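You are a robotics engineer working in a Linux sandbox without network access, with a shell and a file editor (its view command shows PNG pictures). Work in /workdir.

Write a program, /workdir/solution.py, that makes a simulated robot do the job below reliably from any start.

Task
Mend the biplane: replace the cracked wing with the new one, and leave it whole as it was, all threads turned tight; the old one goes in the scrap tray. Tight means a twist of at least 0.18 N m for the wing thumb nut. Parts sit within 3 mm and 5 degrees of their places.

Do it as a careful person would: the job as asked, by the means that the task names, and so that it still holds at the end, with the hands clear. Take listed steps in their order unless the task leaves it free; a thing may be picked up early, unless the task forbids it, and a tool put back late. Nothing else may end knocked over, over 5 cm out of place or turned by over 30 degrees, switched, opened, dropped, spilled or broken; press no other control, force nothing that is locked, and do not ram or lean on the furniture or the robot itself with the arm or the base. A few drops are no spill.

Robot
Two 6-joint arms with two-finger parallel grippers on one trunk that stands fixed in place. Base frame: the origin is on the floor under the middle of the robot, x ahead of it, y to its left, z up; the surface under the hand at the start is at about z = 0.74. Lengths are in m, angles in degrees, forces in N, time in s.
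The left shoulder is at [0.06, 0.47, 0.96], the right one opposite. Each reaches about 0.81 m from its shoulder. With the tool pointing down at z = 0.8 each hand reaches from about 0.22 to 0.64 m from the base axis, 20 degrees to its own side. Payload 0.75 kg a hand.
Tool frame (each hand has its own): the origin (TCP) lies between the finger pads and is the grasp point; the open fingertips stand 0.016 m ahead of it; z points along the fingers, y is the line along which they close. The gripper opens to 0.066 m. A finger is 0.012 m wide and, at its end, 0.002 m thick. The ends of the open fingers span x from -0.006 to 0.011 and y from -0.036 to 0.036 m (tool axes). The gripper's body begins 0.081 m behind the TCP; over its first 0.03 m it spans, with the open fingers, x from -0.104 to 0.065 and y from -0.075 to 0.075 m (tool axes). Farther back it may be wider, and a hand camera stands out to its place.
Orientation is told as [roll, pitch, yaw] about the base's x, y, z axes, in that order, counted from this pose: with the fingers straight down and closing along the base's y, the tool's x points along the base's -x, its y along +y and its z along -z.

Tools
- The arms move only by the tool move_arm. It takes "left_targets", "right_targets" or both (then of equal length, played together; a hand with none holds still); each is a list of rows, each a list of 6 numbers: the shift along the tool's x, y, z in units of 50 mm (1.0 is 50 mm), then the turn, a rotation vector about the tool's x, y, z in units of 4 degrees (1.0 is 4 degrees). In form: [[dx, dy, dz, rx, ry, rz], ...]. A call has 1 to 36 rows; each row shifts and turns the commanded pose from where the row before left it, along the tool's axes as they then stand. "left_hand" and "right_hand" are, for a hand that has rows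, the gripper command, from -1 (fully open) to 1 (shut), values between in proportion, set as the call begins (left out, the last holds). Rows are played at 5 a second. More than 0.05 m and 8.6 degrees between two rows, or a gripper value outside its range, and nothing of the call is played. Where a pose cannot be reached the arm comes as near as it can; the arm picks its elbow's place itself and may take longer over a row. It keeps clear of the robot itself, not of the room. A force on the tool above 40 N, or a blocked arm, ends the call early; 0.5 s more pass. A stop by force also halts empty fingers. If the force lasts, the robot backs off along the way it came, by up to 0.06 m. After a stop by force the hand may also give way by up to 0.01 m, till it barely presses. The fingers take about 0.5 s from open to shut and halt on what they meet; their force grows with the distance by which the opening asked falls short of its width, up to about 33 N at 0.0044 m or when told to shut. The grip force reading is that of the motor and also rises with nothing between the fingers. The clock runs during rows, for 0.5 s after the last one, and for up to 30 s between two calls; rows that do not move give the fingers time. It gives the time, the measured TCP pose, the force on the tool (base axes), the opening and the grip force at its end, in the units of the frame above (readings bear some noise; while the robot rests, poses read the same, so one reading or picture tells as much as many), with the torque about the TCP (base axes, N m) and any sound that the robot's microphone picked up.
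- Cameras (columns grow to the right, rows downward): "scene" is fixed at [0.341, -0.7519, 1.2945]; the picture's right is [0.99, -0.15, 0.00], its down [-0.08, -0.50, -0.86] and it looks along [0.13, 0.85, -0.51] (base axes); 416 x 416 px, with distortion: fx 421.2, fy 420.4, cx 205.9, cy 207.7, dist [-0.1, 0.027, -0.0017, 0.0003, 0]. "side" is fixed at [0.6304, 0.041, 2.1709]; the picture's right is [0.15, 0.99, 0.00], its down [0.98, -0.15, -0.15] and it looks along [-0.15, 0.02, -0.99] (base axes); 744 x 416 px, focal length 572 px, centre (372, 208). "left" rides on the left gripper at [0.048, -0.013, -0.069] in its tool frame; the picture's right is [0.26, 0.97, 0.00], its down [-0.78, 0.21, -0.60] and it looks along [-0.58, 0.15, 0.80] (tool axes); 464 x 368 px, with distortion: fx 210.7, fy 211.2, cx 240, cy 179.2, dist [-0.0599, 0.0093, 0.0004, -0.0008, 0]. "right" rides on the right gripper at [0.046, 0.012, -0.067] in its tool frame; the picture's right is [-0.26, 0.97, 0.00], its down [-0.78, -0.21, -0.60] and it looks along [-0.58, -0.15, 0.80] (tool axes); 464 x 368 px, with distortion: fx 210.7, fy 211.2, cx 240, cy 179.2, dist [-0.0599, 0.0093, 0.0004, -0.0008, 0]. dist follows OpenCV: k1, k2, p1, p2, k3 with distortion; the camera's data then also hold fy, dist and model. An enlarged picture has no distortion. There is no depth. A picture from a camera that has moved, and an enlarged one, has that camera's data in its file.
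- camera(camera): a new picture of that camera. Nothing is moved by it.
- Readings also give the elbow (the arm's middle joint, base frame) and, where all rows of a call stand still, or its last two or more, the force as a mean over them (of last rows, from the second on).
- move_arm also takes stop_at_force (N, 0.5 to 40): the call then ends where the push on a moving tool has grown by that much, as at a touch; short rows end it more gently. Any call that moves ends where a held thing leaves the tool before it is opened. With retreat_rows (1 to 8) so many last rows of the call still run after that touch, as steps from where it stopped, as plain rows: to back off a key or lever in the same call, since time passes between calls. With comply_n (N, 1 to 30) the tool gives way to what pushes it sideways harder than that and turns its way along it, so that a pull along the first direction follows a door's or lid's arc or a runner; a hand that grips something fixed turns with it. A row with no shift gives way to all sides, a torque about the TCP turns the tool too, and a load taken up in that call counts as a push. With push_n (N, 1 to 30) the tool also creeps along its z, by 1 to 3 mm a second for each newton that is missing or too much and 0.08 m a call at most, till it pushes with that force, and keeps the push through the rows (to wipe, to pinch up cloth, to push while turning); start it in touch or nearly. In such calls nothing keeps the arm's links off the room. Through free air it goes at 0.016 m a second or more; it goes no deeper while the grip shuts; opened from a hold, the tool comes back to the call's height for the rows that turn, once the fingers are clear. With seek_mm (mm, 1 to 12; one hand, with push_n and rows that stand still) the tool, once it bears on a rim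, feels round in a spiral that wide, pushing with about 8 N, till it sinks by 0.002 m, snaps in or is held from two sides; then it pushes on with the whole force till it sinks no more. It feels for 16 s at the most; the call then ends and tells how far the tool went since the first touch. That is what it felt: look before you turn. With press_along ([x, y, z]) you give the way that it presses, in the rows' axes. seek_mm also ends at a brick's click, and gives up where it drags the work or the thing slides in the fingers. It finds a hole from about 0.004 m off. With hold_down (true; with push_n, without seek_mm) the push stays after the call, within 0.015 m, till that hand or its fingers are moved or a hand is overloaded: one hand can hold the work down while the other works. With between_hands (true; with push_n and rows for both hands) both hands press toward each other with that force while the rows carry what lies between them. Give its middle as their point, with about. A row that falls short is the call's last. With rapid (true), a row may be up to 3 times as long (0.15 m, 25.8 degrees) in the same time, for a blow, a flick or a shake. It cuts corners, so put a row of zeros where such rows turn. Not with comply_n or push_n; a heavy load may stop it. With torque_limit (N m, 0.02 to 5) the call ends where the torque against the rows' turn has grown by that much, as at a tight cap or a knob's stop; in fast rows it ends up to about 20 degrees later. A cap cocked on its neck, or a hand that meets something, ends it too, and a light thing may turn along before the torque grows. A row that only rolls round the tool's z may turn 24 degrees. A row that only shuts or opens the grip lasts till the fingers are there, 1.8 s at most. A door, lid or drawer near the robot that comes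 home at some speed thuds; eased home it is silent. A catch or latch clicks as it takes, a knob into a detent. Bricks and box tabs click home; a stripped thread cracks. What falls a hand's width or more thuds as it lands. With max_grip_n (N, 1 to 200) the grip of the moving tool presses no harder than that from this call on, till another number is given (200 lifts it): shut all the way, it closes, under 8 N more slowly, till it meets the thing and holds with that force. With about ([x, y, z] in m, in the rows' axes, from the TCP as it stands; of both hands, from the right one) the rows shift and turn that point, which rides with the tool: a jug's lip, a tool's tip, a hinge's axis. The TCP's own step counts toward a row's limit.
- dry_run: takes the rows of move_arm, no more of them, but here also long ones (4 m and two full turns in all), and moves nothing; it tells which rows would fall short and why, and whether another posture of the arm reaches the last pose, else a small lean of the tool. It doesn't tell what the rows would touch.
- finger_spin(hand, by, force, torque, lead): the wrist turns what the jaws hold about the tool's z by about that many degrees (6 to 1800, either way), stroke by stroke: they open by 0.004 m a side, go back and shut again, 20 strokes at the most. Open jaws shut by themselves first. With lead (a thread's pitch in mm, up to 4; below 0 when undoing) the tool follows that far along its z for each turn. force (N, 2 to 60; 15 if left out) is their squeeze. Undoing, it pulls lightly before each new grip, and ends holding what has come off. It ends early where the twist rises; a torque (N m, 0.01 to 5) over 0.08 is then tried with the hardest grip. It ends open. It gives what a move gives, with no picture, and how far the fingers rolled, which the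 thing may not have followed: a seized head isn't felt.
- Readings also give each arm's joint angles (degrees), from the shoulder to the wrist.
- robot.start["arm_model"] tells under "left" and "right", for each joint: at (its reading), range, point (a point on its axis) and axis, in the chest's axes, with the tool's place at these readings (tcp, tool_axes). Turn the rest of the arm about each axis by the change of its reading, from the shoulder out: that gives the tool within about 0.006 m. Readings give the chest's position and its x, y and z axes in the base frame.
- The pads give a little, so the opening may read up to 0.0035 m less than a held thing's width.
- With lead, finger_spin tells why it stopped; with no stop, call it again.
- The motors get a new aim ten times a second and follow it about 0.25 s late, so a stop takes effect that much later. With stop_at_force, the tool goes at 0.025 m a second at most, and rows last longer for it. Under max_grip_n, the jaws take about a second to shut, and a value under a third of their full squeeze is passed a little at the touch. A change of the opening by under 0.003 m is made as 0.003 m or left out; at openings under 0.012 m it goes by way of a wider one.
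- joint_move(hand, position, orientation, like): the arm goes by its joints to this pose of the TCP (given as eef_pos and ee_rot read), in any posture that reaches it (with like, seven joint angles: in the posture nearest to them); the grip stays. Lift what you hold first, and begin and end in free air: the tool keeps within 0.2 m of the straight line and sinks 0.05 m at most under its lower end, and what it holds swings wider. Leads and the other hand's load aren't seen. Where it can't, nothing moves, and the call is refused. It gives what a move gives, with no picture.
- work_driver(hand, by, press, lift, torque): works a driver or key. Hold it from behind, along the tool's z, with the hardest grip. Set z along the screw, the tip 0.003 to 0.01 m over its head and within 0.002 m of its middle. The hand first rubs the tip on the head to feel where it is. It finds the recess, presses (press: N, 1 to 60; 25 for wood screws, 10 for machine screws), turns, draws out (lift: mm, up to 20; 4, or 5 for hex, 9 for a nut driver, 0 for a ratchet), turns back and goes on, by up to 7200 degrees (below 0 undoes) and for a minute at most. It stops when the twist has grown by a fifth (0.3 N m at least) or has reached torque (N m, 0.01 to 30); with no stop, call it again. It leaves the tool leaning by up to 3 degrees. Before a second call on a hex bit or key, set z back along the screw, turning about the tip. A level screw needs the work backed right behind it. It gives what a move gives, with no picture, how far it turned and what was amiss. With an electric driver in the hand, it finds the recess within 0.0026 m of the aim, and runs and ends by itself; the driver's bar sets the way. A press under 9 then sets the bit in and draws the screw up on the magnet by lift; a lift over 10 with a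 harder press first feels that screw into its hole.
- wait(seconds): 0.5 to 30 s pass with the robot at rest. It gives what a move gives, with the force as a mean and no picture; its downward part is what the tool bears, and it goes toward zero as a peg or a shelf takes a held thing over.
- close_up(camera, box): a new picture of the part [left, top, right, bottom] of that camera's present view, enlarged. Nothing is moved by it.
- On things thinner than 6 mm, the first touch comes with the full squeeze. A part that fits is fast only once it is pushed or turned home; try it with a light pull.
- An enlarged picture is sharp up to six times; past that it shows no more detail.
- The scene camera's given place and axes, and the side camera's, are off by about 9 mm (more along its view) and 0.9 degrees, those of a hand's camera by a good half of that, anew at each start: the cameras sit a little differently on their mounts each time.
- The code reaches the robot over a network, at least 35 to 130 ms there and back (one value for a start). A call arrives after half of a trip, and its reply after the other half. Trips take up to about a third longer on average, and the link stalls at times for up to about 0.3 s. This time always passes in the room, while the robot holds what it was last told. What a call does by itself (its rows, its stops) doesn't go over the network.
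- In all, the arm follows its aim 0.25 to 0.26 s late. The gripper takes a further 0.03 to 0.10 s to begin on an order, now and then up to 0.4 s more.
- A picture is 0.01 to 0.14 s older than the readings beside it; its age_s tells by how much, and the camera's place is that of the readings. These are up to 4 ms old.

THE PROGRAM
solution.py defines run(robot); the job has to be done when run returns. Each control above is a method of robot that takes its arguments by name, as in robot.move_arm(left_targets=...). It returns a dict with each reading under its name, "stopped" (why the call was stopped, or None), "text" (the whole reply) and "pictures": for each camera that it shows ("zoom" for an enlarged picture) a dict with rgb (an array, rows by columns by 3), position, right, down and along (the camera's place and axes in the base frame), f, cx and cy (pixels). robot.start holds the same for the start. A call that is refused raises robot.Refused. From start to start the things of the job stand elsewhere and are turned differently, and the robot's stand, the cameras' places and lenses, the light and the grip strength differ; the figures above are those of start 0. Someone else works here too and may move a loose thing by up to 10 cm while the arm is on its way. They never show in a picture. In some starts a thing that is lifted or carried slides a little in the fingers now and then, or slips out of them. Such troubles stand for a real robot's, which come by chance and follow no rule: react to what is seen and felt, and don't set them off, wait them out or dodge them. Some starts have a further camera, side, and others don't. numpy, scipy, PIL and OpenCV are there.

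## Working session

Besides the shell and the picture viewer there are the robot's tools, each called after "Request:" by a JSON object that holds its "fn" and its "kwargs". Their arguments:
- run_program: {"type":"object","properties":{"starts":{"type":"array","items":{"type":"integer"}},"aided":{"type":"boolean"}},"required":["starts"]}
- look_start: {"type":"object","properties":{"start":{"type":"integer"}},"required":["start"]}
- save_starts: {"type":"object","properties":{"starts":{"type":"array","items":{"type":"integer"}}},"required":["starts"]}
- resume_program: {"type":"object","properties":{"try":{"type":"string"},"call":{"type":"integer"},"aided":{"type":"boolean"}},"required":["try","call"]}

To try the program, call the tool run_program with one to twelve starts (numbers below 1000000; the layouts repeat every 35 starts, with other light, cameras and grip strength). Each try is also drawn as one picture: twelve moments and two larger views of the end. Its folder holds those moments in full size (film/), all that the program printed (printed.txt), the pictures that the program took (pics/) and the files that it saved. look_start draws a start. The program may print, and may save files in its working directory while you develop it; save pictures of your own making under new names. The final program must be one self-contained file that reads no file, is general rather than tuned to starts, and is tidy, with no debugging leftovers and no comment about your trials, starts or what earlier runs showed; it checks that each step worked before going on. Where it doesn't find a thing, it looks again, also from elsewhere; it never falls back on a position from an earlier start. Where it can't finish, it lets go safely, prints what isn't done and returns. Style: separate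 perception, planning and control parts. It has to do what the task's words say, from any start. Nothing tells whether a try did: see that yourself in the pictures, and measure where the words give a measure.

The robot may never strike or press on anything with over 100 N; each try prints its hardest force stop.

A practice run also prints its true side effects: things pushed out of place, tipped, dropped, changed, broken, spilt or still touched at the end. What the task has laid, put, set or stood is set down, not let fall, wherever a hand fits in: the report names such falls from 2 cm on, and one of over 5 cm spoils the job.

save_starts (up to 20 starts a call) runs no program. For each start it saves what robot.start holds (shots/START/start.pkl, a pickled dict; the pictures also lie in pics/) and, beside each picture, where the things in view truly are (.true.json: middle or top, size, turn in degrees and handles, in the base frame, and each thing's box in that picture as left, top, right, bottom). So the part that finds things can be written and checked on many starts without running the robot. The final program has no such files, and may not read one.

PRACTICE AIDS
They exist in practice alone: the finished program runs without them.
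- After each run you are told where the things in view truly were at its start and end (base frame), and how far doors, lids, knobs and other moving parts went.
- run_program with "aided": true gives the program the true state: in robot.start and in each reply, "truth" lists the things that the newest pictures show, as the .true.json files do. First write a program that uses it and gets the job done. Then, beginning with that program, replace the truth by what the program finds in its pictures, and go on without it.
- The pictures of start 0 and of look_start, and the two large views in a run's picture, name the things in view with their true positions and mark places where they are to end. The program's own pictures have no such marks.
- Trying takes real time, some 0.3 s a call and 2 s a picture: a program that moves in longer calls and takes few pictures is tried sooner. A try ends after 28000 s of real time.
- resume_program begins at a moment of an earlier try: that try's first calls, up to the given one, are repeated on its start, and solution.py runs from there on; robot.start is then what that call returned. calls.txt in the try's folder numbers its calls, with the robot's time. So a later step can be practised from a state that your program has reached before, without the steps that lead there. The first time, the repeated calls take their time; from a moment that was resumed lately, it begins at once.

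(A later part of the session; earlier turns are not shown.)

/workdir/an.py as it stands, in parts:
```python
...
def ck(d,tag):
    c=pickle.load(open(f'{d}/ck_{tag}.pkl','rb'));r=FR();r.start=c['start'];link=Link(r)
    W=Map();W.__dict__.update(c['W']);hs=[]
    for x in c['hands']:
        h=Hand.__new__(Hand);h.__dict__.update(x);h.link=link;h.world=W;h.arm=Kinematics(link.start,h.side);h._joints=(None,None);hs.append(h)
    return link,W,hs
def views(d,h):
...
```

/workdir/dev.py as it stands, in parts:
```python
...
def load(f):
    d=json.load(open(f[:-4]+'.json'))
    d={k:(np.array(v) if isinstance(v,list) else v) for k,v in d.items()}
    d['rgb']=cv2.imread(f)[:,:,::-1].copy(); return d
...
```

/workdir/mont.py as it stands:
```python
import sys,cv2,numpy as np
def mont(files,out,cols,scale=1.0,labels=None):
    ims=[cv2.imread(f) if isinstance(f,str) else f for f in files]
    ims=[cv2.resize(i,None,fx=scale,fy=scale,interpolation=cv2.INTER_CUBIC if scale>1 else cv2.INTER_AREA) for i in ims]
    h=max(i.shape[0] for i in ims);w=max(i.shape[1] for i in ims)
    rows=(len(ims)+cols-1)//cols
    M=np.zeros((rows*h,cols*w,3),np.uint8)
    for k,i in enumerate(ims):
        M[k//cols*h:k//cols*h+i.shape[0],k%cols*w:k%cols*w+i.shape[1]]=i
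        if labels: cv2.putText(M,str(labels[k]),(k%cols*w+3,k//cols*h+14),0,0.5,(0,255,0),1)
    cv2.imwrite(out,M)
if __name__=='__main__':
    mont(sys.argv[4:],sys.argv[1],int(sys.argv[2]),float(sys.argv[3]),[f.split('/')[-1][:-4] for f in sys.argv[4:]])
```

```bash
cd /workdir && cat src/c_map.py src/d_arm0.py src/e_hand0.py
```

```text
# =============================================================================
# Perception: where the things are, and how far the arms' readings are off
# =============================================================================

SIDES = ("left", "right")
ARM_DOUBT = np.r_[np.radians([0.7, 1.0, 1.2, 2.0, 2.0, 2.0]), [0.0008] * 3, np.radians([0.5, 0.5, 0.5])]
SIGHTING_NOISE = np.r_[[0.00025] * 3, np.radians([0.15, 0.15, 0.1])]
DRIFT_PER_METRE = 0.25


class Map:
    """A Kalman filter over the errors of both arms and the places (x, y, yaw) of the things."""

    def __init__(self):
        self.state = np.zeros(24)
        self.covariance = np.diag(np.tile(ARM_DOUBT, 2) ** 2)
        self.slots = {side: np.arange(12) + 12 * k for k, side in enumerate(SIDES)}
        self.last_seen_from = {}

    def arm_errors(self, side):
        return self.state[self.slots[side]]

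    def put(self, name, place, doubt=0.03):
        """Enter a thing, forgetting what was known of it."""
        if name not in self.slots:
            self.slots[name] = len(self.state) + np.arange(3)
            self.state, self.covariance = np.pad(self.state, (0, 3)), np.pad(self.covariance, (0, 3))
        slot = self.slots[name]
        self.state[slot] = place[0, 3], place[1, 3], np.radians(yaw_of(place))
        self.covariance[slot, :] = self.covariance[:, slot] = 0
        self.loosen(name, doubt)

    def loosen(self, name, doubt):
        """The thing may have shifted by about this much."""
        slot = self.slots[name]
        self.covariance[slot, slot] += np.array([doubt, doubt, 10 * doubt]) ** 2

    def place(self, name, z, state=None):
        x, y, yaw = (self.state if state is None else state)[self.slots[name]]
        return flat(x, y, z, np.degrees(yaw))

    def seen_from(self, hand, name, z, state=None):
        """The thing's pose in the frame of the hand's camera."""
        state = self.state if state is None else state
        return inverse(hand.pose(state[self.slots[hand.side]]) @ hand.mount) @ self.place(name, z, state)

    def update(self, hand, name, z, fit):
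        """Take in a sighting of a level thing at a known height."""
        arm, here = self.slots[hand.side], hand.read_pose()
        way = difference(here, self.last_seen_from.get(hand.side, here))
        self.last_seen_from[hand.side] = here
        self.covariance[arm, arm] += (ARM_DOUBT * DRIFT_PER_METRE * (norm(way[:3]) + 0.1 * norm(way[3:]))) ** 2
        noise = np.linalg.inv(fit.information + np.eye(6)) + np.diag(SIGHTING_NOISE ** 2)

        def miss(state):
            return to_vector(inverse(fit.placed) @ self.seen_from(hand, name, z, state))

        state = self.state
        for _ in range(3):
            error, jacobian = miss(state), np.zeros((6, len(state)))
            for k in np.r_[arm, self.slots[name]]:
                jacobian[:, k] = (miss(state + 1e-6 * np.eye(len(state))[k]) - error) / 1e-6
            innovation = -error - jacobian @ (self.state - state)
            spread = jacobian @ self.covariance @ jacobian.T + noise
            gain = self.covariance @ jacobian.T @ np.linalg.inv(spread)
            state = self.state + gain @ innovation
        self.state, self.covariance = state, self.covariance - gain @ spread @ gain.T
        return innovation, float(innovation @ np.linalg.solve(spread, innovation))


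# =============================================================================
# Control: kinematics and motion of one hand
# =============================================================================

JOINTS = [0, 1, 3, 4, 5, 6]


class Kinematics:
    """Forward and inverse kinematics of one arm, from the model that the robot gives."""

    def __init__(self, start, side):
        model = start["arm_model"][side]
        chest = pose(orthonormal(np.array(start["chest axes"], float).T), start["chest position"])
        self.at = np.radians(model["at"])[JOINTS]
        self.limits = np.radians(model["range"])[JOINTS]
        self.points = apply(chest, np.array(model["point"])[JOINTS])
        axes = np.array(model["axis"])[JOINTS] @ chest[:3, :3].T
        self.axes = axes / np.linalg.norm(axes, axis=1)[:, None]
        self.tool = chest @ pose(orthonormal(np.array(model["tool_axes"]).T), model["tcp"])
        self.shoulder = self.points[1]
        self.hand_length = norm(self.tool[:3, 3] - self.points[4])

    def forward(self, joints, with_jacobian=False):
        chain, axes, points = np.eye(4), [], []
        for axis, point, angle in zip(self.axes, self.points, joints - self.at):
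            axes.append(chain[:3, :3] @ axis)
            points.append(apply(chain, point))
            rotation = cv2.Rodrigues(axis * angle)[0]
            chain = chain @ pose(rotation, point - rotation @ point)
        tool = chain @ self.tool
        if not with_jacobian:
            return tool
        return tool, np.vstack([np.cross(axes, tool[:3, 3] - np.array(points)).T, np.transpose(axes)])

    def inverse(self, goal, seed):
        joints = np.array(seed, float)
        for _ in range(40):
            tool, jacobian = self.forward(joints, True)
            error = difference(goal, tool)
            if abs(error).max() < 2e-6:
                break
            step = np.linalg.solve(jacobian.T @ jacobian + 1e-6 * np.eye(6), jacobian.T @ error)
            joints += step * min(1.0, 0.4 / abs(step).max())
            joints[2] = max(joints[2], STRAIGHT_ELBOW)
        return joints

    def posture(self, goal):
        """The elbow-up joint angles for a pose, with the wrist's roll in its range."""
        wrist = goal[:3, 3] - self.hand_length * goal[:3, 2] - self.shoulder
        base = np.arctan2(wrist[1], wrist[0]) * np.sign(self.axes[0, 2])
        seed = np.r_[base, np.radians([25.0, 80.0, 0.0, 75.0, 0.0])]
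        tool = self.forward(seed)
        seed[5] = np.radians(yaw_of(inverse(tool) @ goal)) * np.sign(self.axes[5] @ self.tool[:3, 2])
        joints = self.inverse(goal, seed)
        joints[5] = np.radians(wrap(np.degrees(joints[5])))
        return joints

    def allows(self, joints, margin=0.0):
        slack = np.radians(1.0 + margin)
        inside = (joints > self.limits[:, 0] + slack).all() and (joints < self.limits[:, 1] - slack).all()
        return bool(inside and joints[2] > STRAIGHT_ELBOW + 4 * slack)

    def stretch(self, goal):
        """Distance from the shoulder to the wrist at a pose."""
        return norm(goal[:3, 3] - self.hand_length * goal[:3, 2] - self.shoulder)


STRAIGHT_ELBOW = np.radians(14.0)


class Setback(Exception):
    """A step did not work."""


class Link:
    """The connection to the robot; keeps the newest readings."""

    def __init__(self, robot):
        self.robot, self.start, self.readings = robot, robot.start, robot.start

    def call(self, name, **arguments):
        reply = getattr(self.robot, name)(**arguments)
        if "left_eef_pos" in reply:
            self.readings = reply
        return reply

    def picture(self, camera, box=None):
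        if box is None:
            return View(self.call("camera", camera=camera)["pictures"][camera])
        return View(self.call("close_up", camera=camera, box=[int(round(v)) for v in box])["pictures"]["zoom"])


ROW_SHIFT, ROW_TURN = 0.049, np.radians(8.5)
FRICTION = np.radians([0.16, 0.8, 0.43, 0.2, 0.17, 0.16])
SAG = np.radians([0.0, -0.5, 0.1, 0.0, -0.17, 0.0])
JOINT_STIFFNESS = 220.0
TAP = np.array([0.0025, 0.0025, 0.006])


class Hand:
    def __init__(self, link, world, side):
        self.link, self.world, self.side = link, world, side
        self.arm = Kinematics(link.start, side)
        self.aim = self.read_pose()
        self.sag = SAG.copy()
        self._joints = (None, None)
        view = View(link.start["pictures"][side])
        self.mount, _ = find_mount(view, self.reading("width"), inverse(self.aim) @ view.given)

    def reading(self, name):
        return self.link.readings[f"{self.side}_{name}"]

    def read_pose(self):
        rotation = Rotation.from_euler("xyz", self.reading("ee_rot"), degrees=True).as_matrix()
        return pose(rotation @ TOOL_DOWN, self.reading("eef_pos"))

    def joints(self):
        if self._joints[0] is not self.link.readings:
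            seed = np.radians(self.reading("joint angles"))[JOINTS]
            self._joints = (self.link.readings, self.arm.inverse(self.read_pose(), seed))
        return self._joints[1]

    def pose(self, errors=None):
        """Where the tool truly is, as far as is known."""
        errors = self.world.arm_errors(self.side) if errors is None else errors
        return self.arm.forward(self.joints() + errors[:6]) @ from_vector(errors[6:])

    def joints_for(self, goal):
        """The joint readings at which the tool truly has this pose."""
        errors = self.world.arm_errors(self.side)
        return self.arm.posture(goal @ inverse(from_vector(errors[6:]))) - errors[:6]

    def rows(self, aims):
        rows = []
        for aim in aims:
            start, step = self.aim, to_vector(inverse(self.aim) @ aim)
            parts = int(max(norm(step[:3]) / ROW_SHIFT, norm(step[3:]) / ROW_TURN)) + 1
            for k in range(1, parts + 1):
                following = start @ from_vector(step * k / parts)
                row = to_vector(inverse(self.aim) @ following)
                rows.append([float(v) for v in np.r_[row[:3] / 0.05, np.degrees(row[3:]) / 4]])
                self.aim = following
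        return rows

    def play(self, aims, grip=None, **options):
        rows = self.rows(aims)
        if grip is not None:
            options[f"{self.side}_hand"] = float(grip)
        for first in range(0, len(rows), 36):
            reply = self.link.call("move_arm", **{f"{self.side}_targets": rows[first:first + 36]}, **options)
            if reply["stopped"] or "out of reach" in reply["text"]:
                self.resync()
                break
        return reply

    def resync(self):
        self.aim = self.command(self.joints())

    def command(self, joints, directions=0.0):
        """The aim that brings the joints to these angles when they turn in these directions."""
        return self.arm.forward(joints + self.sag + FRICTION * directions)

    def path(self, target, step):
        """Joint angles along a straight line of the tool."""
        start = self.joints()
        ends = [self.arm.forward(joints)[:3, 3] for joints in (start, target)]
        turns = [self.arm.forward(start + (target - start) * t) for t in np.linspace(0, 1, 5)]
        angle = sum(norm(difference(a, b)[3:]) for a, b in zip(turns, turns[1:]))
        count = int(max(norm(ends[1] - ends[0]) / step, angle / np.radians(7.5))) + 1
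        path = []
        for t in np.arange(count + 1) / count:
            blend = start + (target - start) * t
            path.append(self.arm.inverse(pose(self.arm.forward(blend)[:3, :3], ends[0] * (1 - t) + ends[1] * t), blend))
        return path

    def reaches(self, goal, margin=0.0):
        errors = self.world.arm_errors(self.side)
        joints = self.joints_for(goal)
        miss = difference(goal, self.arm.forward(joints + errors[:6]) @ from_vector(errors[6:]))
        return norm(miss) < 1e-3 and self.arm.allows(joints, margin)

    def move(self, goal, step=0.03, **options):
        if not self.reaches(goal):
            raise Setback(f"the {self.side} hand does not reach {goal[:3, 3].round(3)}")
        path = self.path(self.joints_for(goal), step)
        directions = [np.clip((b - a) * (len(path) - 1) / np.radians(0.15), -1, 1) for a, b in zip(path, path[1:])]
        aims = [self.command(joints, way) for joints, way in zip(path[1:], directions)]
        reply = self.play(aims + [aims[-1], self.command(path[-1])], **options)
        moved = abs(path[-1] - path[0]) > np.radians(1.0)
        if not reply["stopped"]:
            self.sag += 0.3 * moved * np.clip(path[-1] - self.joints(), -0.01, 0.01)
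        return reply

    def servo(self, goal, tolerance=0.0004, rise=0.0015, tries=14):
        """Tap the arm through its joints' friction until the tool is at the goal."""
        outward = goal[:3, 3] - self.arm.shoulder
        axes = turn("z", np.degrees(np.arctan2(outward[1], outward[0])))[:3, :3]
        limits = np.array([tolerance, tolerance, rise])
        strength, before = np.ones(3), None
        for count in range(tries):
            miss = self.miss(goal)
            error = miss[:3] @ axes
            off = abs(error) > limits
            twisted = abs(miss[3:]).max() > np.radians(0.8)
            if not off.any() and not twisted:
                return True
            if twisted or (abs(error) > limits + (0.002, 0.002, 0.001)).any():
                self.move(goal)
                before = None
                continue
            if before is not None:
                progress = (before - error) * np.sign(before) / np.maximum(abs(before), 1e-6)
                strength *= np.where(abs(before) > limits, np.where(progress < 0.3, 1.25, np.where(progress > 1.5, 0.75, 1.0)), 1.0)
            tap = off * np.sign(error) * np.minimum((TAP + 1.5 * abs(error)) * strength, 3 * TAP)
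            centre = self.command(self.joints())
            self.play([shift(*(axes @ tap)) @ centre, centre])
            before = error
        return False

    def press(self, joints, force):
        """Lean straight down with about this force, from the posture of these joint angles."""
        _, jacobian = self.arm.forward(joints, True)
        lean = -jacobian[2] * force / JOINT_STIFFNESS * (0, 1, 1, 0, 0, 0)
        start = self.arm.inverse(self.aim, joints)
        return self.play([self.arm.forward(start + (joints + self.sag + lean - start) * t) for t in (1 / 3, 2 / 3, 1)])

    def roll(self, degrees, advance=0.0, rate=23.5, **options):
        """Turn the tool about its own axis."""
        count = int(abs(degrees) / rate) + 1
        rows = [[0.0, 0.0, advance / count / 0.05, 0.0, 0.0, degrees / count / 4]] * count
        self.aim = self.aim @ shift(z=advance) @ turn("z", degrees)
        reply = self.link.call("move_arm", **{f"{self.side}_targets": rows}, **options)
        if reply["stopped"] or "out of reach" in reply["text"]:
            self.resync()
        return reply

    def miss(self, goal):
        return difference(goal, self.pose())

    def set_grip(self, width, **options):
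        return self.play([self.aim], grip=np.clip(1 - width / 0.033, -1, 1), **options)


def displaced(matrix, vector):
    """A pose shifted and turned about its own origin, in base axes."""
    return pose(from_vector(vector)[:3, :3] @ matrix[:3, :3], matrix[:3, 3] + vector[:3])


def down(x, y, z, yaw, pitch=0.0):
    return flat(x, y, z, yaw) @ turn("y", pitch) @ pose(TOOL_DOWN)
```

```bash
cd /workdir && cat src/z_dev.py e.py an.py t12.py blob.py
```

```text
import pickle, sys, time
np.set_printoptions(precision=2, suppress=True, linewidth=200)
LOG = []
OUT = open('out.txt', 'w')
def say(*a): print(*a, file=OUT, flush=True)
_call = Link.call
def _logged(self, name, **k):
    r = _call(self, name, **k)
    LOG.append((len(LOG) + 1, name, k, dict(r), {a: b for a, b in self.readings.items() if a != 'pictures'}))
    if r.get('truth'):
        for t in r['truth']:
            if 'centre' in t: TRUTH[t['name']] = t
    return r
Link.call = _logged
TRUTH = {}
def truth(name):
    t = TRUTH[name]; return flat(t['centre'][0], t['centre'][1], t['foot_top_z'][1], t['yaw'])
def show(h, t=''):
    r = h.link.readings; s = h.side
    say(len(LOG), t, 't', r['time'], r[s+'_eef_pos'], r[s+'_ee_rot'], 'F', r[s+'_ft_force'], 'T', r[s+'_torque'], 'w', r[s+'_width'], r[s+'_finger_force'], r['stopped'] or '')
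def extra(r):
    return ' | '.join(l for l in r['text'].split('\n') if not l.startswith(('left_', 'right_', 'chest', 'time', 'left joints', 'right joints')))
def run(robot):
    for t in robot.start.get('truth', []):
        if 'centre' in t: TRUTH[t['name']] = t
    try: experiment(robot)
    except Exception:
        import traceback; say(traceback.format_exc()); print('EXC')
    finally: pickle.dump((robot.start, LOG), open('log.pkl', 'wb'))
MM=np.array([1000,1000,1000,57.3,57.3,57.3])
def sight(h,name,E,z,wide=False):
    v=h.link.picture(h.side); g=h.world.seen_from(h,name,z)
    if wide: g=search_edges(v,E,g,grid(.025,.002,(-.01,0,.01)),np.arange(-6,7,2.))
    f=fit_edges([v],E,g,[.02]*3+[.1]*3)
    if f.share<.55:
        g=search_edges(v,E,g,grid(.008,.002),np.arange(-90,90,3.));f=fit_edges([v],E,g,[.02]*3+[.1]*3);h.world.loosen(name,.05);say('  lost',f.share)
        if f.share<.55: return f
    inn,chi=h.world.update(h,name,z,f)
    say('  sight',name,f.matched,f.visible,'inn',inn*MM,'chi',round(chi,1),'err',np.degrees(h.world.arm_errors(h.side)[:6]))
    return f
def go(h,g,tag='',**k):
    r=h.move(g,**k); say(len(LOG),'go',tag,'t',r['time'],'miss',h.miss(g)*MM,'F',h.reading('ft_force'),'w',h.reading('width'),r['stopped'] or '', 'REACH' if 'out of reach' in r['text'] else ''); return r
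def tell(link,*names):
    link.picture('side')
    say('  truth',[(n,TRUTH[n]['centre'],TRUTH[n]['yaw'],TRUTH[n]['tilt']) for n in names])
def sv(h,g,tag='',**k):
    n=len(LOG);ok=h.servo(g,**k); say(len(LOG),'servo',tag,ok,len(LOG)-n,'t',h.link.readings['time'],'miss',h.miss(g)*MM,'sag',np.degrees(h.sag)); return ok
def tt(*names): say('   truth',[(n,TRUTH[n]['centre'],TRUTH[n]['yaw'],TRUTH[n]['tilt']) for n in names])
def checkpoint(tag,W,*hands,**more):
    pickle.dump(dict(call=len(LOG)+BASE[0],W=W.__dict__,hands=[{k:v for k,v in h.__dict__.items() if k not in('link','world','arm','_joints')} for h in hands],start={k:v for k,v in hands[0].link.start.items()},truth=TRUTH,more=more),open(f'ck_{tag}.pkl','wb'))
    say('CHECKPOINT',tag,len(LOG)+BASE[0])
BASE=[0]
def restore(robot,blob):
    import base64,zlib
    c=pickle.loads(zlib.decompress(base64.b64decode(blob)));link=Link(robot);link.start=c['start'];BASE[0]=c['call']
    W=Map();W.__dict__.update(c['W']);hs=[]
    for k,v in c['truth'].items(): TRUTH.setdefault(k,v)
    for d in c['hands']:
        h=Hand.__new__(Hand);h.__dict__.update(d);h.link=link;h.world=W;h.arm=Kinematics(link.start,h.side);h._joints=(None,None);hs.append(h)
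    return link,W,hs,c['more']
def experiment(robot):
    link=Link(robot);W=Map();h=Hand(link,W,'left');R=Hand(link,W,'right')
    U=truth('upper wing');W.put('plane',U)
    def at(x,y,z,yaw=0,pitch=0):
        P=W.place('plane',z); a=wrap(yaw_of(P),180)
        return flat(P[0,3],P[1,3],z,a)@down(x,y,0,yaw,pitch)
    def roll_at(z,q5):
        g=at(0,0,z); return g@turn('z',q5-np.degrees(h.joints_for(g)[5]))
    look=lambda w=False:sight(h,'plane',UPPER_WING_EDGES,.846,w)
    def park(x,y,z,yaw):
        p=h.pose();go(h,shift(z=.93-p[2,3])@p,'up',step=.01);link.picture('left');link.picture('scene')
        go(h,down(x,y,.93,yaw));go(h,down(x,y,z+.01,yaw));link.picture('left');go(h,down(x,y,z-.002,yaw),'down',step=.004);link.picture('left')
        h.set_grip(.066);link.picture('left');go(h,down(x,y,z+.05,yaw));link.picture('left');go(h,down(x,y,.93,yaw))
    go(h,at(0,0,.97))
    go(h,at(0.0,0,.93));look(True)
    go(h,at(0.04,0,.92,-60));look()
    go(h,at(-0.0,0.03,.92,-60));look()
    go(h,roll_at(.89,160));look()
    go(h,roll_at(.866,160));look()
    for k in range(7):
        z=.8655+k*.0009
        if k: go(h,roll_at(z,160))
        sv(h,roll_at(z,160),tolerance=.0008)
        h.set_grip(0);q=h.joints();rest=325
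        if k==0:
            h.press(q,18);h.roll(-30,rate=4);rest-=30;q[5]=h.joints()[5]
        h.press(q,6);h.roll(-rest);h.press(h.joints(),0)
        if k<6: h.set_grip(.045);h.roll(325)
    zn=h.pose()[2,3]-.852
    park(.33,.36,.74+zn,60);tt('wing thumb nut','upper wing')
    W.loosen('plane',.003)
    go(h,at(0,0,.92));look();go(h,at(.02,0,.87));look();link.picture('left',(190,60,310,156))
    g=at(.02,0,.852);go(h,g);sv(h,g,tolerance=.0008);look();h.set_grip(0);show(h,'grip');link.picture('left')
    park(.40,.56,.74+h.pose()[2,3]-.798,0);tt('upper wing','red cabin block')
    go(h,at(0,0,.92));link.picture('left');go(h,at(0,0,.88));link.picture('left');link.picture('left',(150,90,330,234))
    go(h,at(0,0,.88,-70));link.picture('left');link.picture('left',(150,90,330,234));go(h,at(0,0,.88))
    g=at(0.003,0,.840);go(h,g);sv(h,g,tolerance=.0008);link.picture('left');h.set_grip(0);show(h,'grip');link.picture('left')
    park(.33,.44,.74+h.pose()[2,3]-.804,0);tt('cracked wing','red cabin block')
    go(h,at(0,0,.90));sight(h,'plane',LOWER_WING_EDGES,.804);go(h,at(.024,0,.84));sight(h,'plane',LOWER_WING_EDGES,.804)
    checkpoint('a',W,h,R)
    g=at(.024,0,.811);go(h,g);sv(h,g,tolerance=.0008);link.picture('left');h.set_grip(0);show(h,'grip');link.picture('left')
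    for z in(.83,.85,.88): go(h,at(.024,0,z),step=.008);link.picture('left');tt('cracked wing','biplane fuselage')
    park(.55,.54,.74+.811-.798,0);tt('cracked wing','biplane fuselage')
    for a in((0,0,.9,0),(0,0,.87,0),(0.02,0,.88,0),(0,0,.88,-45),(0,0,.88,-90),(0,0,.88,-135),(0,0,.88,180),(0,0,.88,90),(-.04,0,.86,0)):
        go(h,shift(z=.03)@at(*a));go(h,at(*a));link.picture('left');link.picture('left',(150,70,330,214))
    checkpoint('b',W,h,R)
import pickle,sys,numpy as np
src=''.join(open(f'src/{f}.py').read() for f in ('a_geometry','b_vision0','c_map','d_arm0','e_hand0'))
exec(src)
np.set_printoptions(precision=2, suppress=True, linewidth=200)
class FR: pass
def loadrun(d):
    st,L=pickle.load(open(f'{d}/log.pkl','rb')); r=FR(); r.start=st
    return Link(r),L
def tr(st,name):
    for t in st['truth']:
        if t['name']==name and 'centre' in t: return flat(t['centre'][0], t['centre'][1], t['foot_top_z'][1], t['yaw'])
def ck(d,tag):
    c=pickle.load(open(f'{d}/ck_{tag}.pkl','rb'));r=FR();r.start=c['start'];link=Link(r)
    W=Map();W.__dict__.update(c['W']);hs=[]
    for x in c['hands']:
        h=Hand.__new__(Hand);h.__dict__.update(x);h.link=link;h.world=W;h.arm=Kinematics(link.start,h.side);h._joints=(None,None);hs.append(h)
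    return link,W,hs
def views(d,h):
    st,L=pickle.load(open(f'{d}/log.pkl','rb'));out={}
    for n,name,k,r,rd in L:
        if name in('camera','close_up') and k['camera']==h.side:
            h.link.readings=rd;v=View(list(r['pictures'].values())[0]);v.rd=rd
            base=View(st['pictures'][h.side]) if False else None
            if name=='camera': last=v; v.cam=h.pose()@h.mount
            else: v.cam=last.cam@inverse(last.given)@v.given
            v.zoom=name!='camera';v.tool=h.pose();out[n]=v
    return out
def rect(v,T,ur,vr,res=.0002,tick=.01):
    us=np.arange(ur[0],ur[1],res);vs=np.arange(vr[1],vr[0],-res);U,V=np.meshgrid(us,vs)
    P=apply(T,np.stack([U,V,0*U],-1));uv=v.project(P).astype(np.float32)
    im=(cv2.remap(v.rgb,uv[...,0],uv[...,1],cv2.INTER_CUBIC)*v.shows(P)[...,None]).clip(0,255)[...,::-1].astype(np.uint8).copy()
    for a in np.arange(np.ceil(ur[0]/tick),ur[1]/tick):
        for b in np.arange(np.ceil(vr[0]/tick),vr[1]/tick):
            cv2.circle(im,(int(round((a*tick-ur[0])/res)),int(round((vr[1]-b*tick)/res))),1,(0,255,0),-1)
        cv2.putText(im,str(int(round(a*tick*1000))),(int((a*tick-ur[0])/res),10),0,.35,(0,255,255))
    for b in np.arange(np.ceil(vr[0]/tick),vr[1]/tick): cv2.putText(im,str(int(round(b*tick*1000))),(0,int((vr[1]-b*tick)/res)),0,.35,(0,255,255))
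    return im
from mont import mont
from an import *
from scipy.optimize import least_squares
d='runs/016_start0';link,W,(h,R)=ck(d,'a');V=views(d,h)
P=W.place('plane',0)@turn('z',1)@shift(.0012,-.0018,0)
BLUE,YELLOW,SILVER=(-.6,0,.6),(.4,.4,-.8),(-.3,0,1.)
th=dict(w=9,zt=820,zt2=820,n=24,n2=24,zf=798,tz=815,ty=123,tx=42.5,l0y=100,l1y=108,r=3,zs=841,rt=2.2,ztip=857,by0=-50,by1=90,bx=55,bz=752)
def seg(a,b,s,c,n):
    a,b=np.array(a)/1000,np.array(b)/1000;t=(b-a)/norm(b-a);s=np.array(s,float);s-=t*(t@s)
    return [np.r_[a+(b-a)*(k+.5)/n,t,s/norm(s),c] for k in range(n)]
def model(p,eye,ids=None):
    E=[];tags=[]
    def add(t,e): E.extend(e);tags.extend([t]*len(e))
    for s in(1,-1):
        x=s*p['w']
        if s*eye[0]>.02:
            add('top',seg((x,-50,p['zt2']),(x,-26,p['zt2']),(s,0,-1),BLUE,12));add('top',seg((x,26,p['zt']),(x,92,p['zt']),(s,0,-1),BLUE,30))
            add('wall',seg((x,p['n'],801),(x,p['n'],818),(0,1,0),BLUE,8));add('wall',seg((x,-p['n2'],801),(x,-p['n2'],818),(0,-1,0),BLUE,8))
            add('floor',seg((x,-21,p['zf']),(x,21,p['zf']),(0,0,-1),BLUE,16))
        elif s*eye[0]<.009:
            add('far',seg((x,-50,p['zt2']),(x,-26,p['zt2']),(s,0,0),GREY,12));add('far',seg((x,26,p['zt']),(x,92,p['zt']),(s,0,0),GREY,30))
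        z=p['tz'];x0=24 if s*eye[0]<0 else 12
        add('trail',seg((s*x0,p['ty'],z),(s*38,p['ty'],z),(0,-1,0),YELLOW,10))
        add('lead',seg((s*16,p['l0y'],z),(s*37,p['l1y'],z),(0,1,0),YELLOW,10))
        add('tip',seg((s*p['tx'],112,z),(s*p['tx'],120,z),(-s,0,0),YELLOW,4))
    u=np.array([eye[0],eye[1],0])/norm(eye[:2]);w=np.array([-u[1],u[0],0])
    for s in(1,-1): add('stud',seg(s*w*p['r']+(0,0,844),s*w*p['r']+(0,0,854),-s*w,SILVER,8))
    for a in np.radians(np.linspace(-50,50,6)):
        o=np.cos(a)*u+np.sin(a)*w;t=np.cross((0,0,1),o)
        add('sbot',[np.r_[(o*p['r']+(0,0,p['zs']))/1000,t,0,0,1,SILVER]])
        add('stip',[np.r_[(-o*p['rt']+(0,0,p['ztip']))/1000,t,o,SILVER]])
    return np.array(E),np.array(tags)
ns=[n for n in V if n>168];par=[n for n in ns if not V[n].zoom];own={n:par.index(n if n in par else n-1) for n in ns}
for n in ns:
    v=V[n];g=v.rgb; v.hidden=cv2.dilate(cv2.morphologyEx(((g.max(2)<85)&(g[...,0]-g[...,2]<22)&(g[...,2]-g[...,0]<15)).astype(np.uint8),cv2.MORPH_OPEN,np.ones((7,7))),np.ones((9,9)))
free=['w','zt','zt2','n','n2','zf','tz','ty','tx','l0y','l1y','r','zs','rt']
x=np.r_[[th[k] for k in free],np.zeros(6*len(par)+3)]
def unpack(x):
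    p=dict(th);p.update(zip(free,x));return p,x[len(free):-3].reshape(-1,6),x[-3:]
def placed(n,dv,g): return inverse(V[n].cam)@P@flat(g[0]/1000,g[1]/1000,.83,g[2])@from_vector(dv[own[n]]/[1000,1000,1000,57.3,57.3,57.3])@shift(z=-.83)
for it,reach in enumerate((6,4,3,2,2)):
    p,dv,g=unpack(x);S={}
    for n in ns:
        eye=(inverse(P)@V[n].cam)[:3,3];E,tags=model(p,eye);S[n]=(eye,tags,*find_edges(V[n],E,placed(n,dv,g),reach*(1.5 if V[n].zoom else 1),.8))
    def res(x,split=False):
        p,dv,g=unpack(x);o=[]
        for n in ns:
            eye,tags,px,nm,fo,vi=S[n];E,_=model(p,eye);o.append(((V[n].project(apply(placed(n,dv,g),E[fo,:3]))-px[fo])*nm[fo]).sum(1))
        if split: return np.concatenate(o),np.concatenate([S[n][1][S[n][4]] for n in ns])
        return np.r_[np.concatenate(o),(dv/[.5,.5,.5,.2,.2,.1]).ravel()*.5]
    x=least_squares(res,x,loss='cauchy',f_scale=reach/4,max_nfev=6,diff_step=None).x
p,dv,g=unpack(x);print({k:round(float(v),2) for k,v in p.items()},g);print(dv)
r,t=res(x,True)
for k in np.unique(t): print(k,(t==k).sum(),np.median(r[t==k]).round(2),np.median(abs(r[t==k])).round(2))
ims=[]
for n in ns[2:8]:
    im=cv2.resize(V[n].rgb[...,::-1].astype(np.uint8),None,fx=2,fy=2,interpolation=cv2.INTER_CUBIC)
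    for u in V[n].project(apply(placed(n,dv,g),model(p,S[n][0])[0][:,:3])): cv2.circle(im,(int(u[0]*2+1),int(u[1]*2+1)),1,(0,255,0),-1)
    ims.append(im[:480])
mont(ims,'tmp/m.png',2)
import sys,pickle,base64,zlib
c=pickle.load(open(sys.argv[1],'rb'));c['start'].pop('pictures',None)
open('blob.txt','w').write('BLOB=%r\n'%base64.b64encode(zlib.compress(pickle.dumps(c))).decode());print('call',c['call'])
```

```bash
cd /workdir && cat mont.py lg.py last.sh && cat > t13.py <<'E'
from an import *
d='runs/016_start0';link,W,(h,R)=ck(d,'a');V=views(d,h)
print(list(V))
ns=[n for n in V if n>168]
mont([V[n].rgb[...,::-1].astype(np.uint8) for n in ns if not V[n].zoom][:6],'tmp/m.png',3)
for n in ns: print(n,V[n].zoom,V[n].rgb.shape,V[n].focal)
E
python3 t13.py; python3 -c "
import json;print(json.dumps(json.load(open('/workdir/shots/0/pics/000_left.true.json')))[:3000])" 2>/dev/null || ls shots/0 shots/0/pics
```

```text
import sys,cv2,numpy as np
def mont(files,out,cols,scale=1.0,labels=None):
    ims=[cv2.imread(f) if isinstance(f,str) else f for f in files]
    ims=[cv2.resize(i,None,fx=scale,fy=scale,interpolation=cv2.INTER_CUBIC if scale>1 else cv2.INTER_AREA) for i in ims]
    h=max(i.shape[0] for i in ims);w=max(i.shape[1] for i in ims)
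    rows=(len(ims)+cols-1)//cols
    M=np.zeros((rows*h,cols*w,3),np.uint8)
    for k,i in enumerate(ims):
        M[k//cols*h:k//cols*h+i.shape[0],k%cols*w:k%cols*w+i.shape[1]]=i
        if labels: cv2.putText(M,str(labels[k]),(k%cols*w+3,k//cols*h+14),0,0.5,(0,255,0),1)
    cv2.imwrite(out,M)
if __name__=='__main__':
    mont(sys.argv[4:],sys.argv[1],int(sys.argv[2]),float(sys.argv[3]),[f.split('/')[-1][:-4] for f in sys.argv[4:]])
import pickle,sys,glob
d=sys.argv[1]; a,b=int(sys.argv[2]),int(sys.argv[3]); s=sys.argv[4] if len(sys.argv)>4 else 'left'
st,L=pickle.load(open(glob.glob(f'runs/{d}*')[0]+'/log.pkl','rb'))
for n,name,k,r,rd in L[a-1:b]:
    kk={x:(len(v) if x.endswith('targets') else v) for x,v in k.items()}
    if name in('camera','close_up'): print(n,name,kk);continue
    print(n,name,kk,r['time'],r[s+'_eef_pos'],r[s+'_ee_rot'],'F',r[s+'_ft_force'],'T',r[s+'_torque'],r[s+'_width'],r['stopped'] or '',' | '.join(l for l in r['text'].split('\n') if not l.startswith(('left_', 'right_', 'chest', 'time', 'left joints', 'right joints'))))
d=$(ls -d runs/* | tail -1); n=${d%%_*}; for x in ${n}_*; do echo "== $x"; cat $x/out.txt; done
[3, 5, 7, 9, 11, 70, 74, 76, 78, 80, 83, 85, 86, 89, 91, 93, 97, 99, 101, 103, 106, 108, 109, 111, 112, 121, 123, 125, 129, 131, 133, 135, 138, 140, 148, 150, 152, 154, 156, 158, 162, 164, 166, 168, 172, 173, 176, 177, 180, 181, 184, 185, 188, 189, 192, 193]
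172 False (368, 464, 3) [210.7 211.2]
173 True (374, 464, 3) [528.5 528.5]
176 False (368, 464, 3) [210.7 211.2]
177 True (374, 464, 3) [528.5 528.5]
180 False (368, 464, 3) [210.7 211.2]
181 True (374, 464, 3) [528.5 528.5]
184 False (368, 464, 3) [210.7 211.2]
185 True (374, 464, 3) [528.5 528.5]
188 False (368, 464, 3) [210.7 211.2]
189 True (374, 464, 3) [528.5 528.5]
192 False (368, 464, 3) [210.7 211.2]
193 True (374, 464, 3) [528.5 528.5]
{"time_s": 0.0, "things": [{"name": "biplane fuselage", "centre": [0.451, 0.126, 0.799], "size": [0.11, 0.196, 0.117], "yaw": 140.0, "tilt": 0, "foot_top_z": [0.74, 0.857], "box": [-6, 5, 171, 120]}, {"name": "new wing", "centre": [0.472, 0.361, 0.757], "size": [0.2, 0.046, 0.006], "yaw": -72.0, "tilt": 0, "foot_top_z": [0.754, 0.76], "box": [188, 116, 307, 154]}, {"name": "red cabin block", "centre": [0.473, 0.152, 0.822], "size": [0.024, 0.045, 0.036], "yaw": 140.0, "tilt": 0, "foot_top_z": [0.804, 0.84]}, {"name": "upper wing", "centre": [0.473, 0.152, 0.822], "size": [0.224, 0.046, 0.048], "yaw": 140.0, "tilt": 0, "foot_top_z": [0.798, 0.846], "box": [71, 59, 160, 123]}, {"name": "wing thumb nut", "centre": [0.473, 0.152, 0.852], "size": [0.028, 0.028, 0.013], "yaw": 140.0, "tilt": 0, "foot_top_z": [0.846, 0.859]}, {"name": "cracked wing", "centre": [0.473, 0.152, 0.801], "size": [0.2, 0.046, 0.006], "yaw": 140.0, "tilt": 0, "foot_top_z": [0.798, 0.804], "box": [142, 64, 163, 112]}, {"name": "scrap tray", "top": [0.55, -0.2, 0.744], "size": [0.26, 0.11], "yaw": -90.0}, {"name": "scrap tray", "centre": [0.55, -0.2, 0.751], "size": [0.27, 0.12, 0.022], "yaw": -90.0, "tilt": 0, "foot_top_z": [0.74, 0.762], "box": [-6, 114, 2, 131]}]}
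```

View /workdir/tmp/m.png

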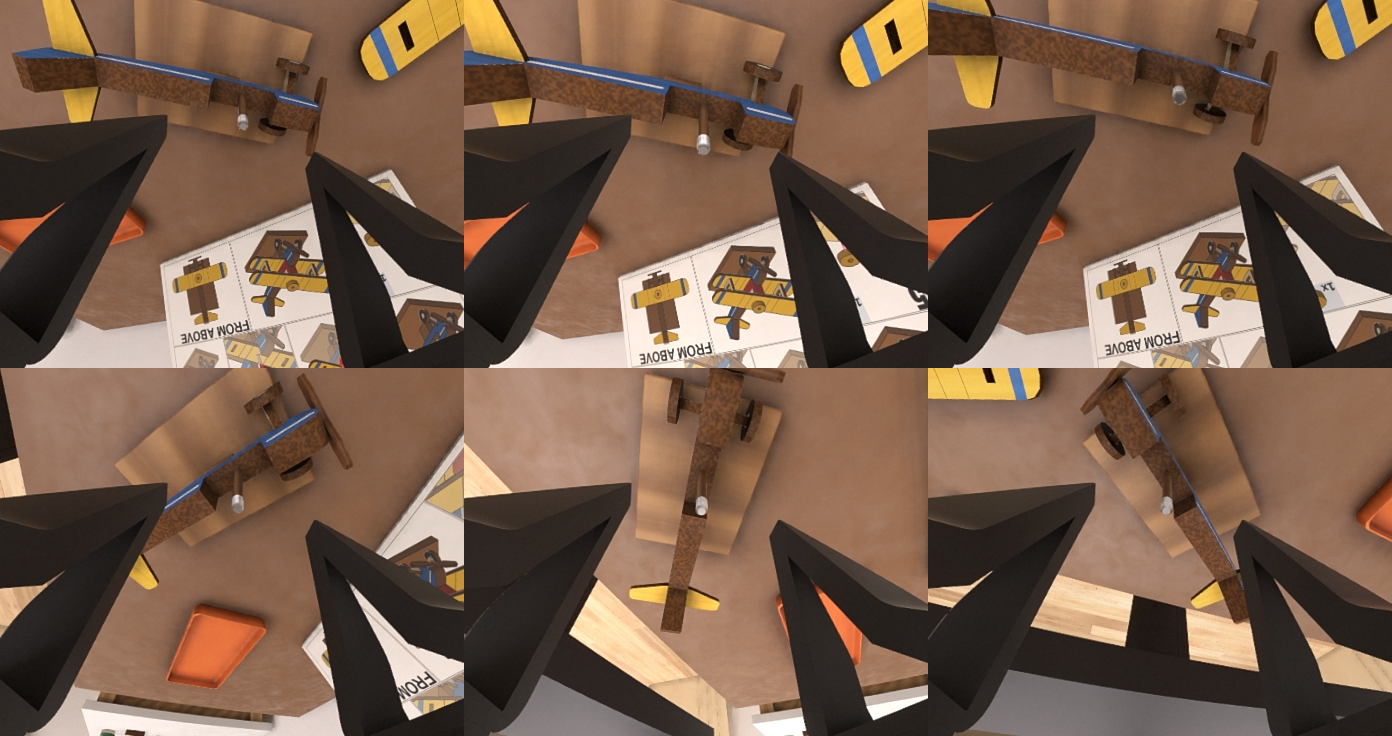

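```bash
cd /workdir && cat > t13.py <<'E'
from an import *
d='runs/016_start0';link,W,(h,R)=ck(d,'a');V=views(d,h)
ns=[9,70,74,80,86,93,99,103,109,121,123,133]
mont([V[n].rgb[...,::-1].astype(np.uint8) for n in ns],'tmp/m.png',4,labels=ns)
E
python3 t13.py; python3 mont.py tmp/m2.png 7 0.5 $(for i in $(seq 0 34); do echo shots/$i/pics/000_scene.png; done)
```

```text
(no output)
```

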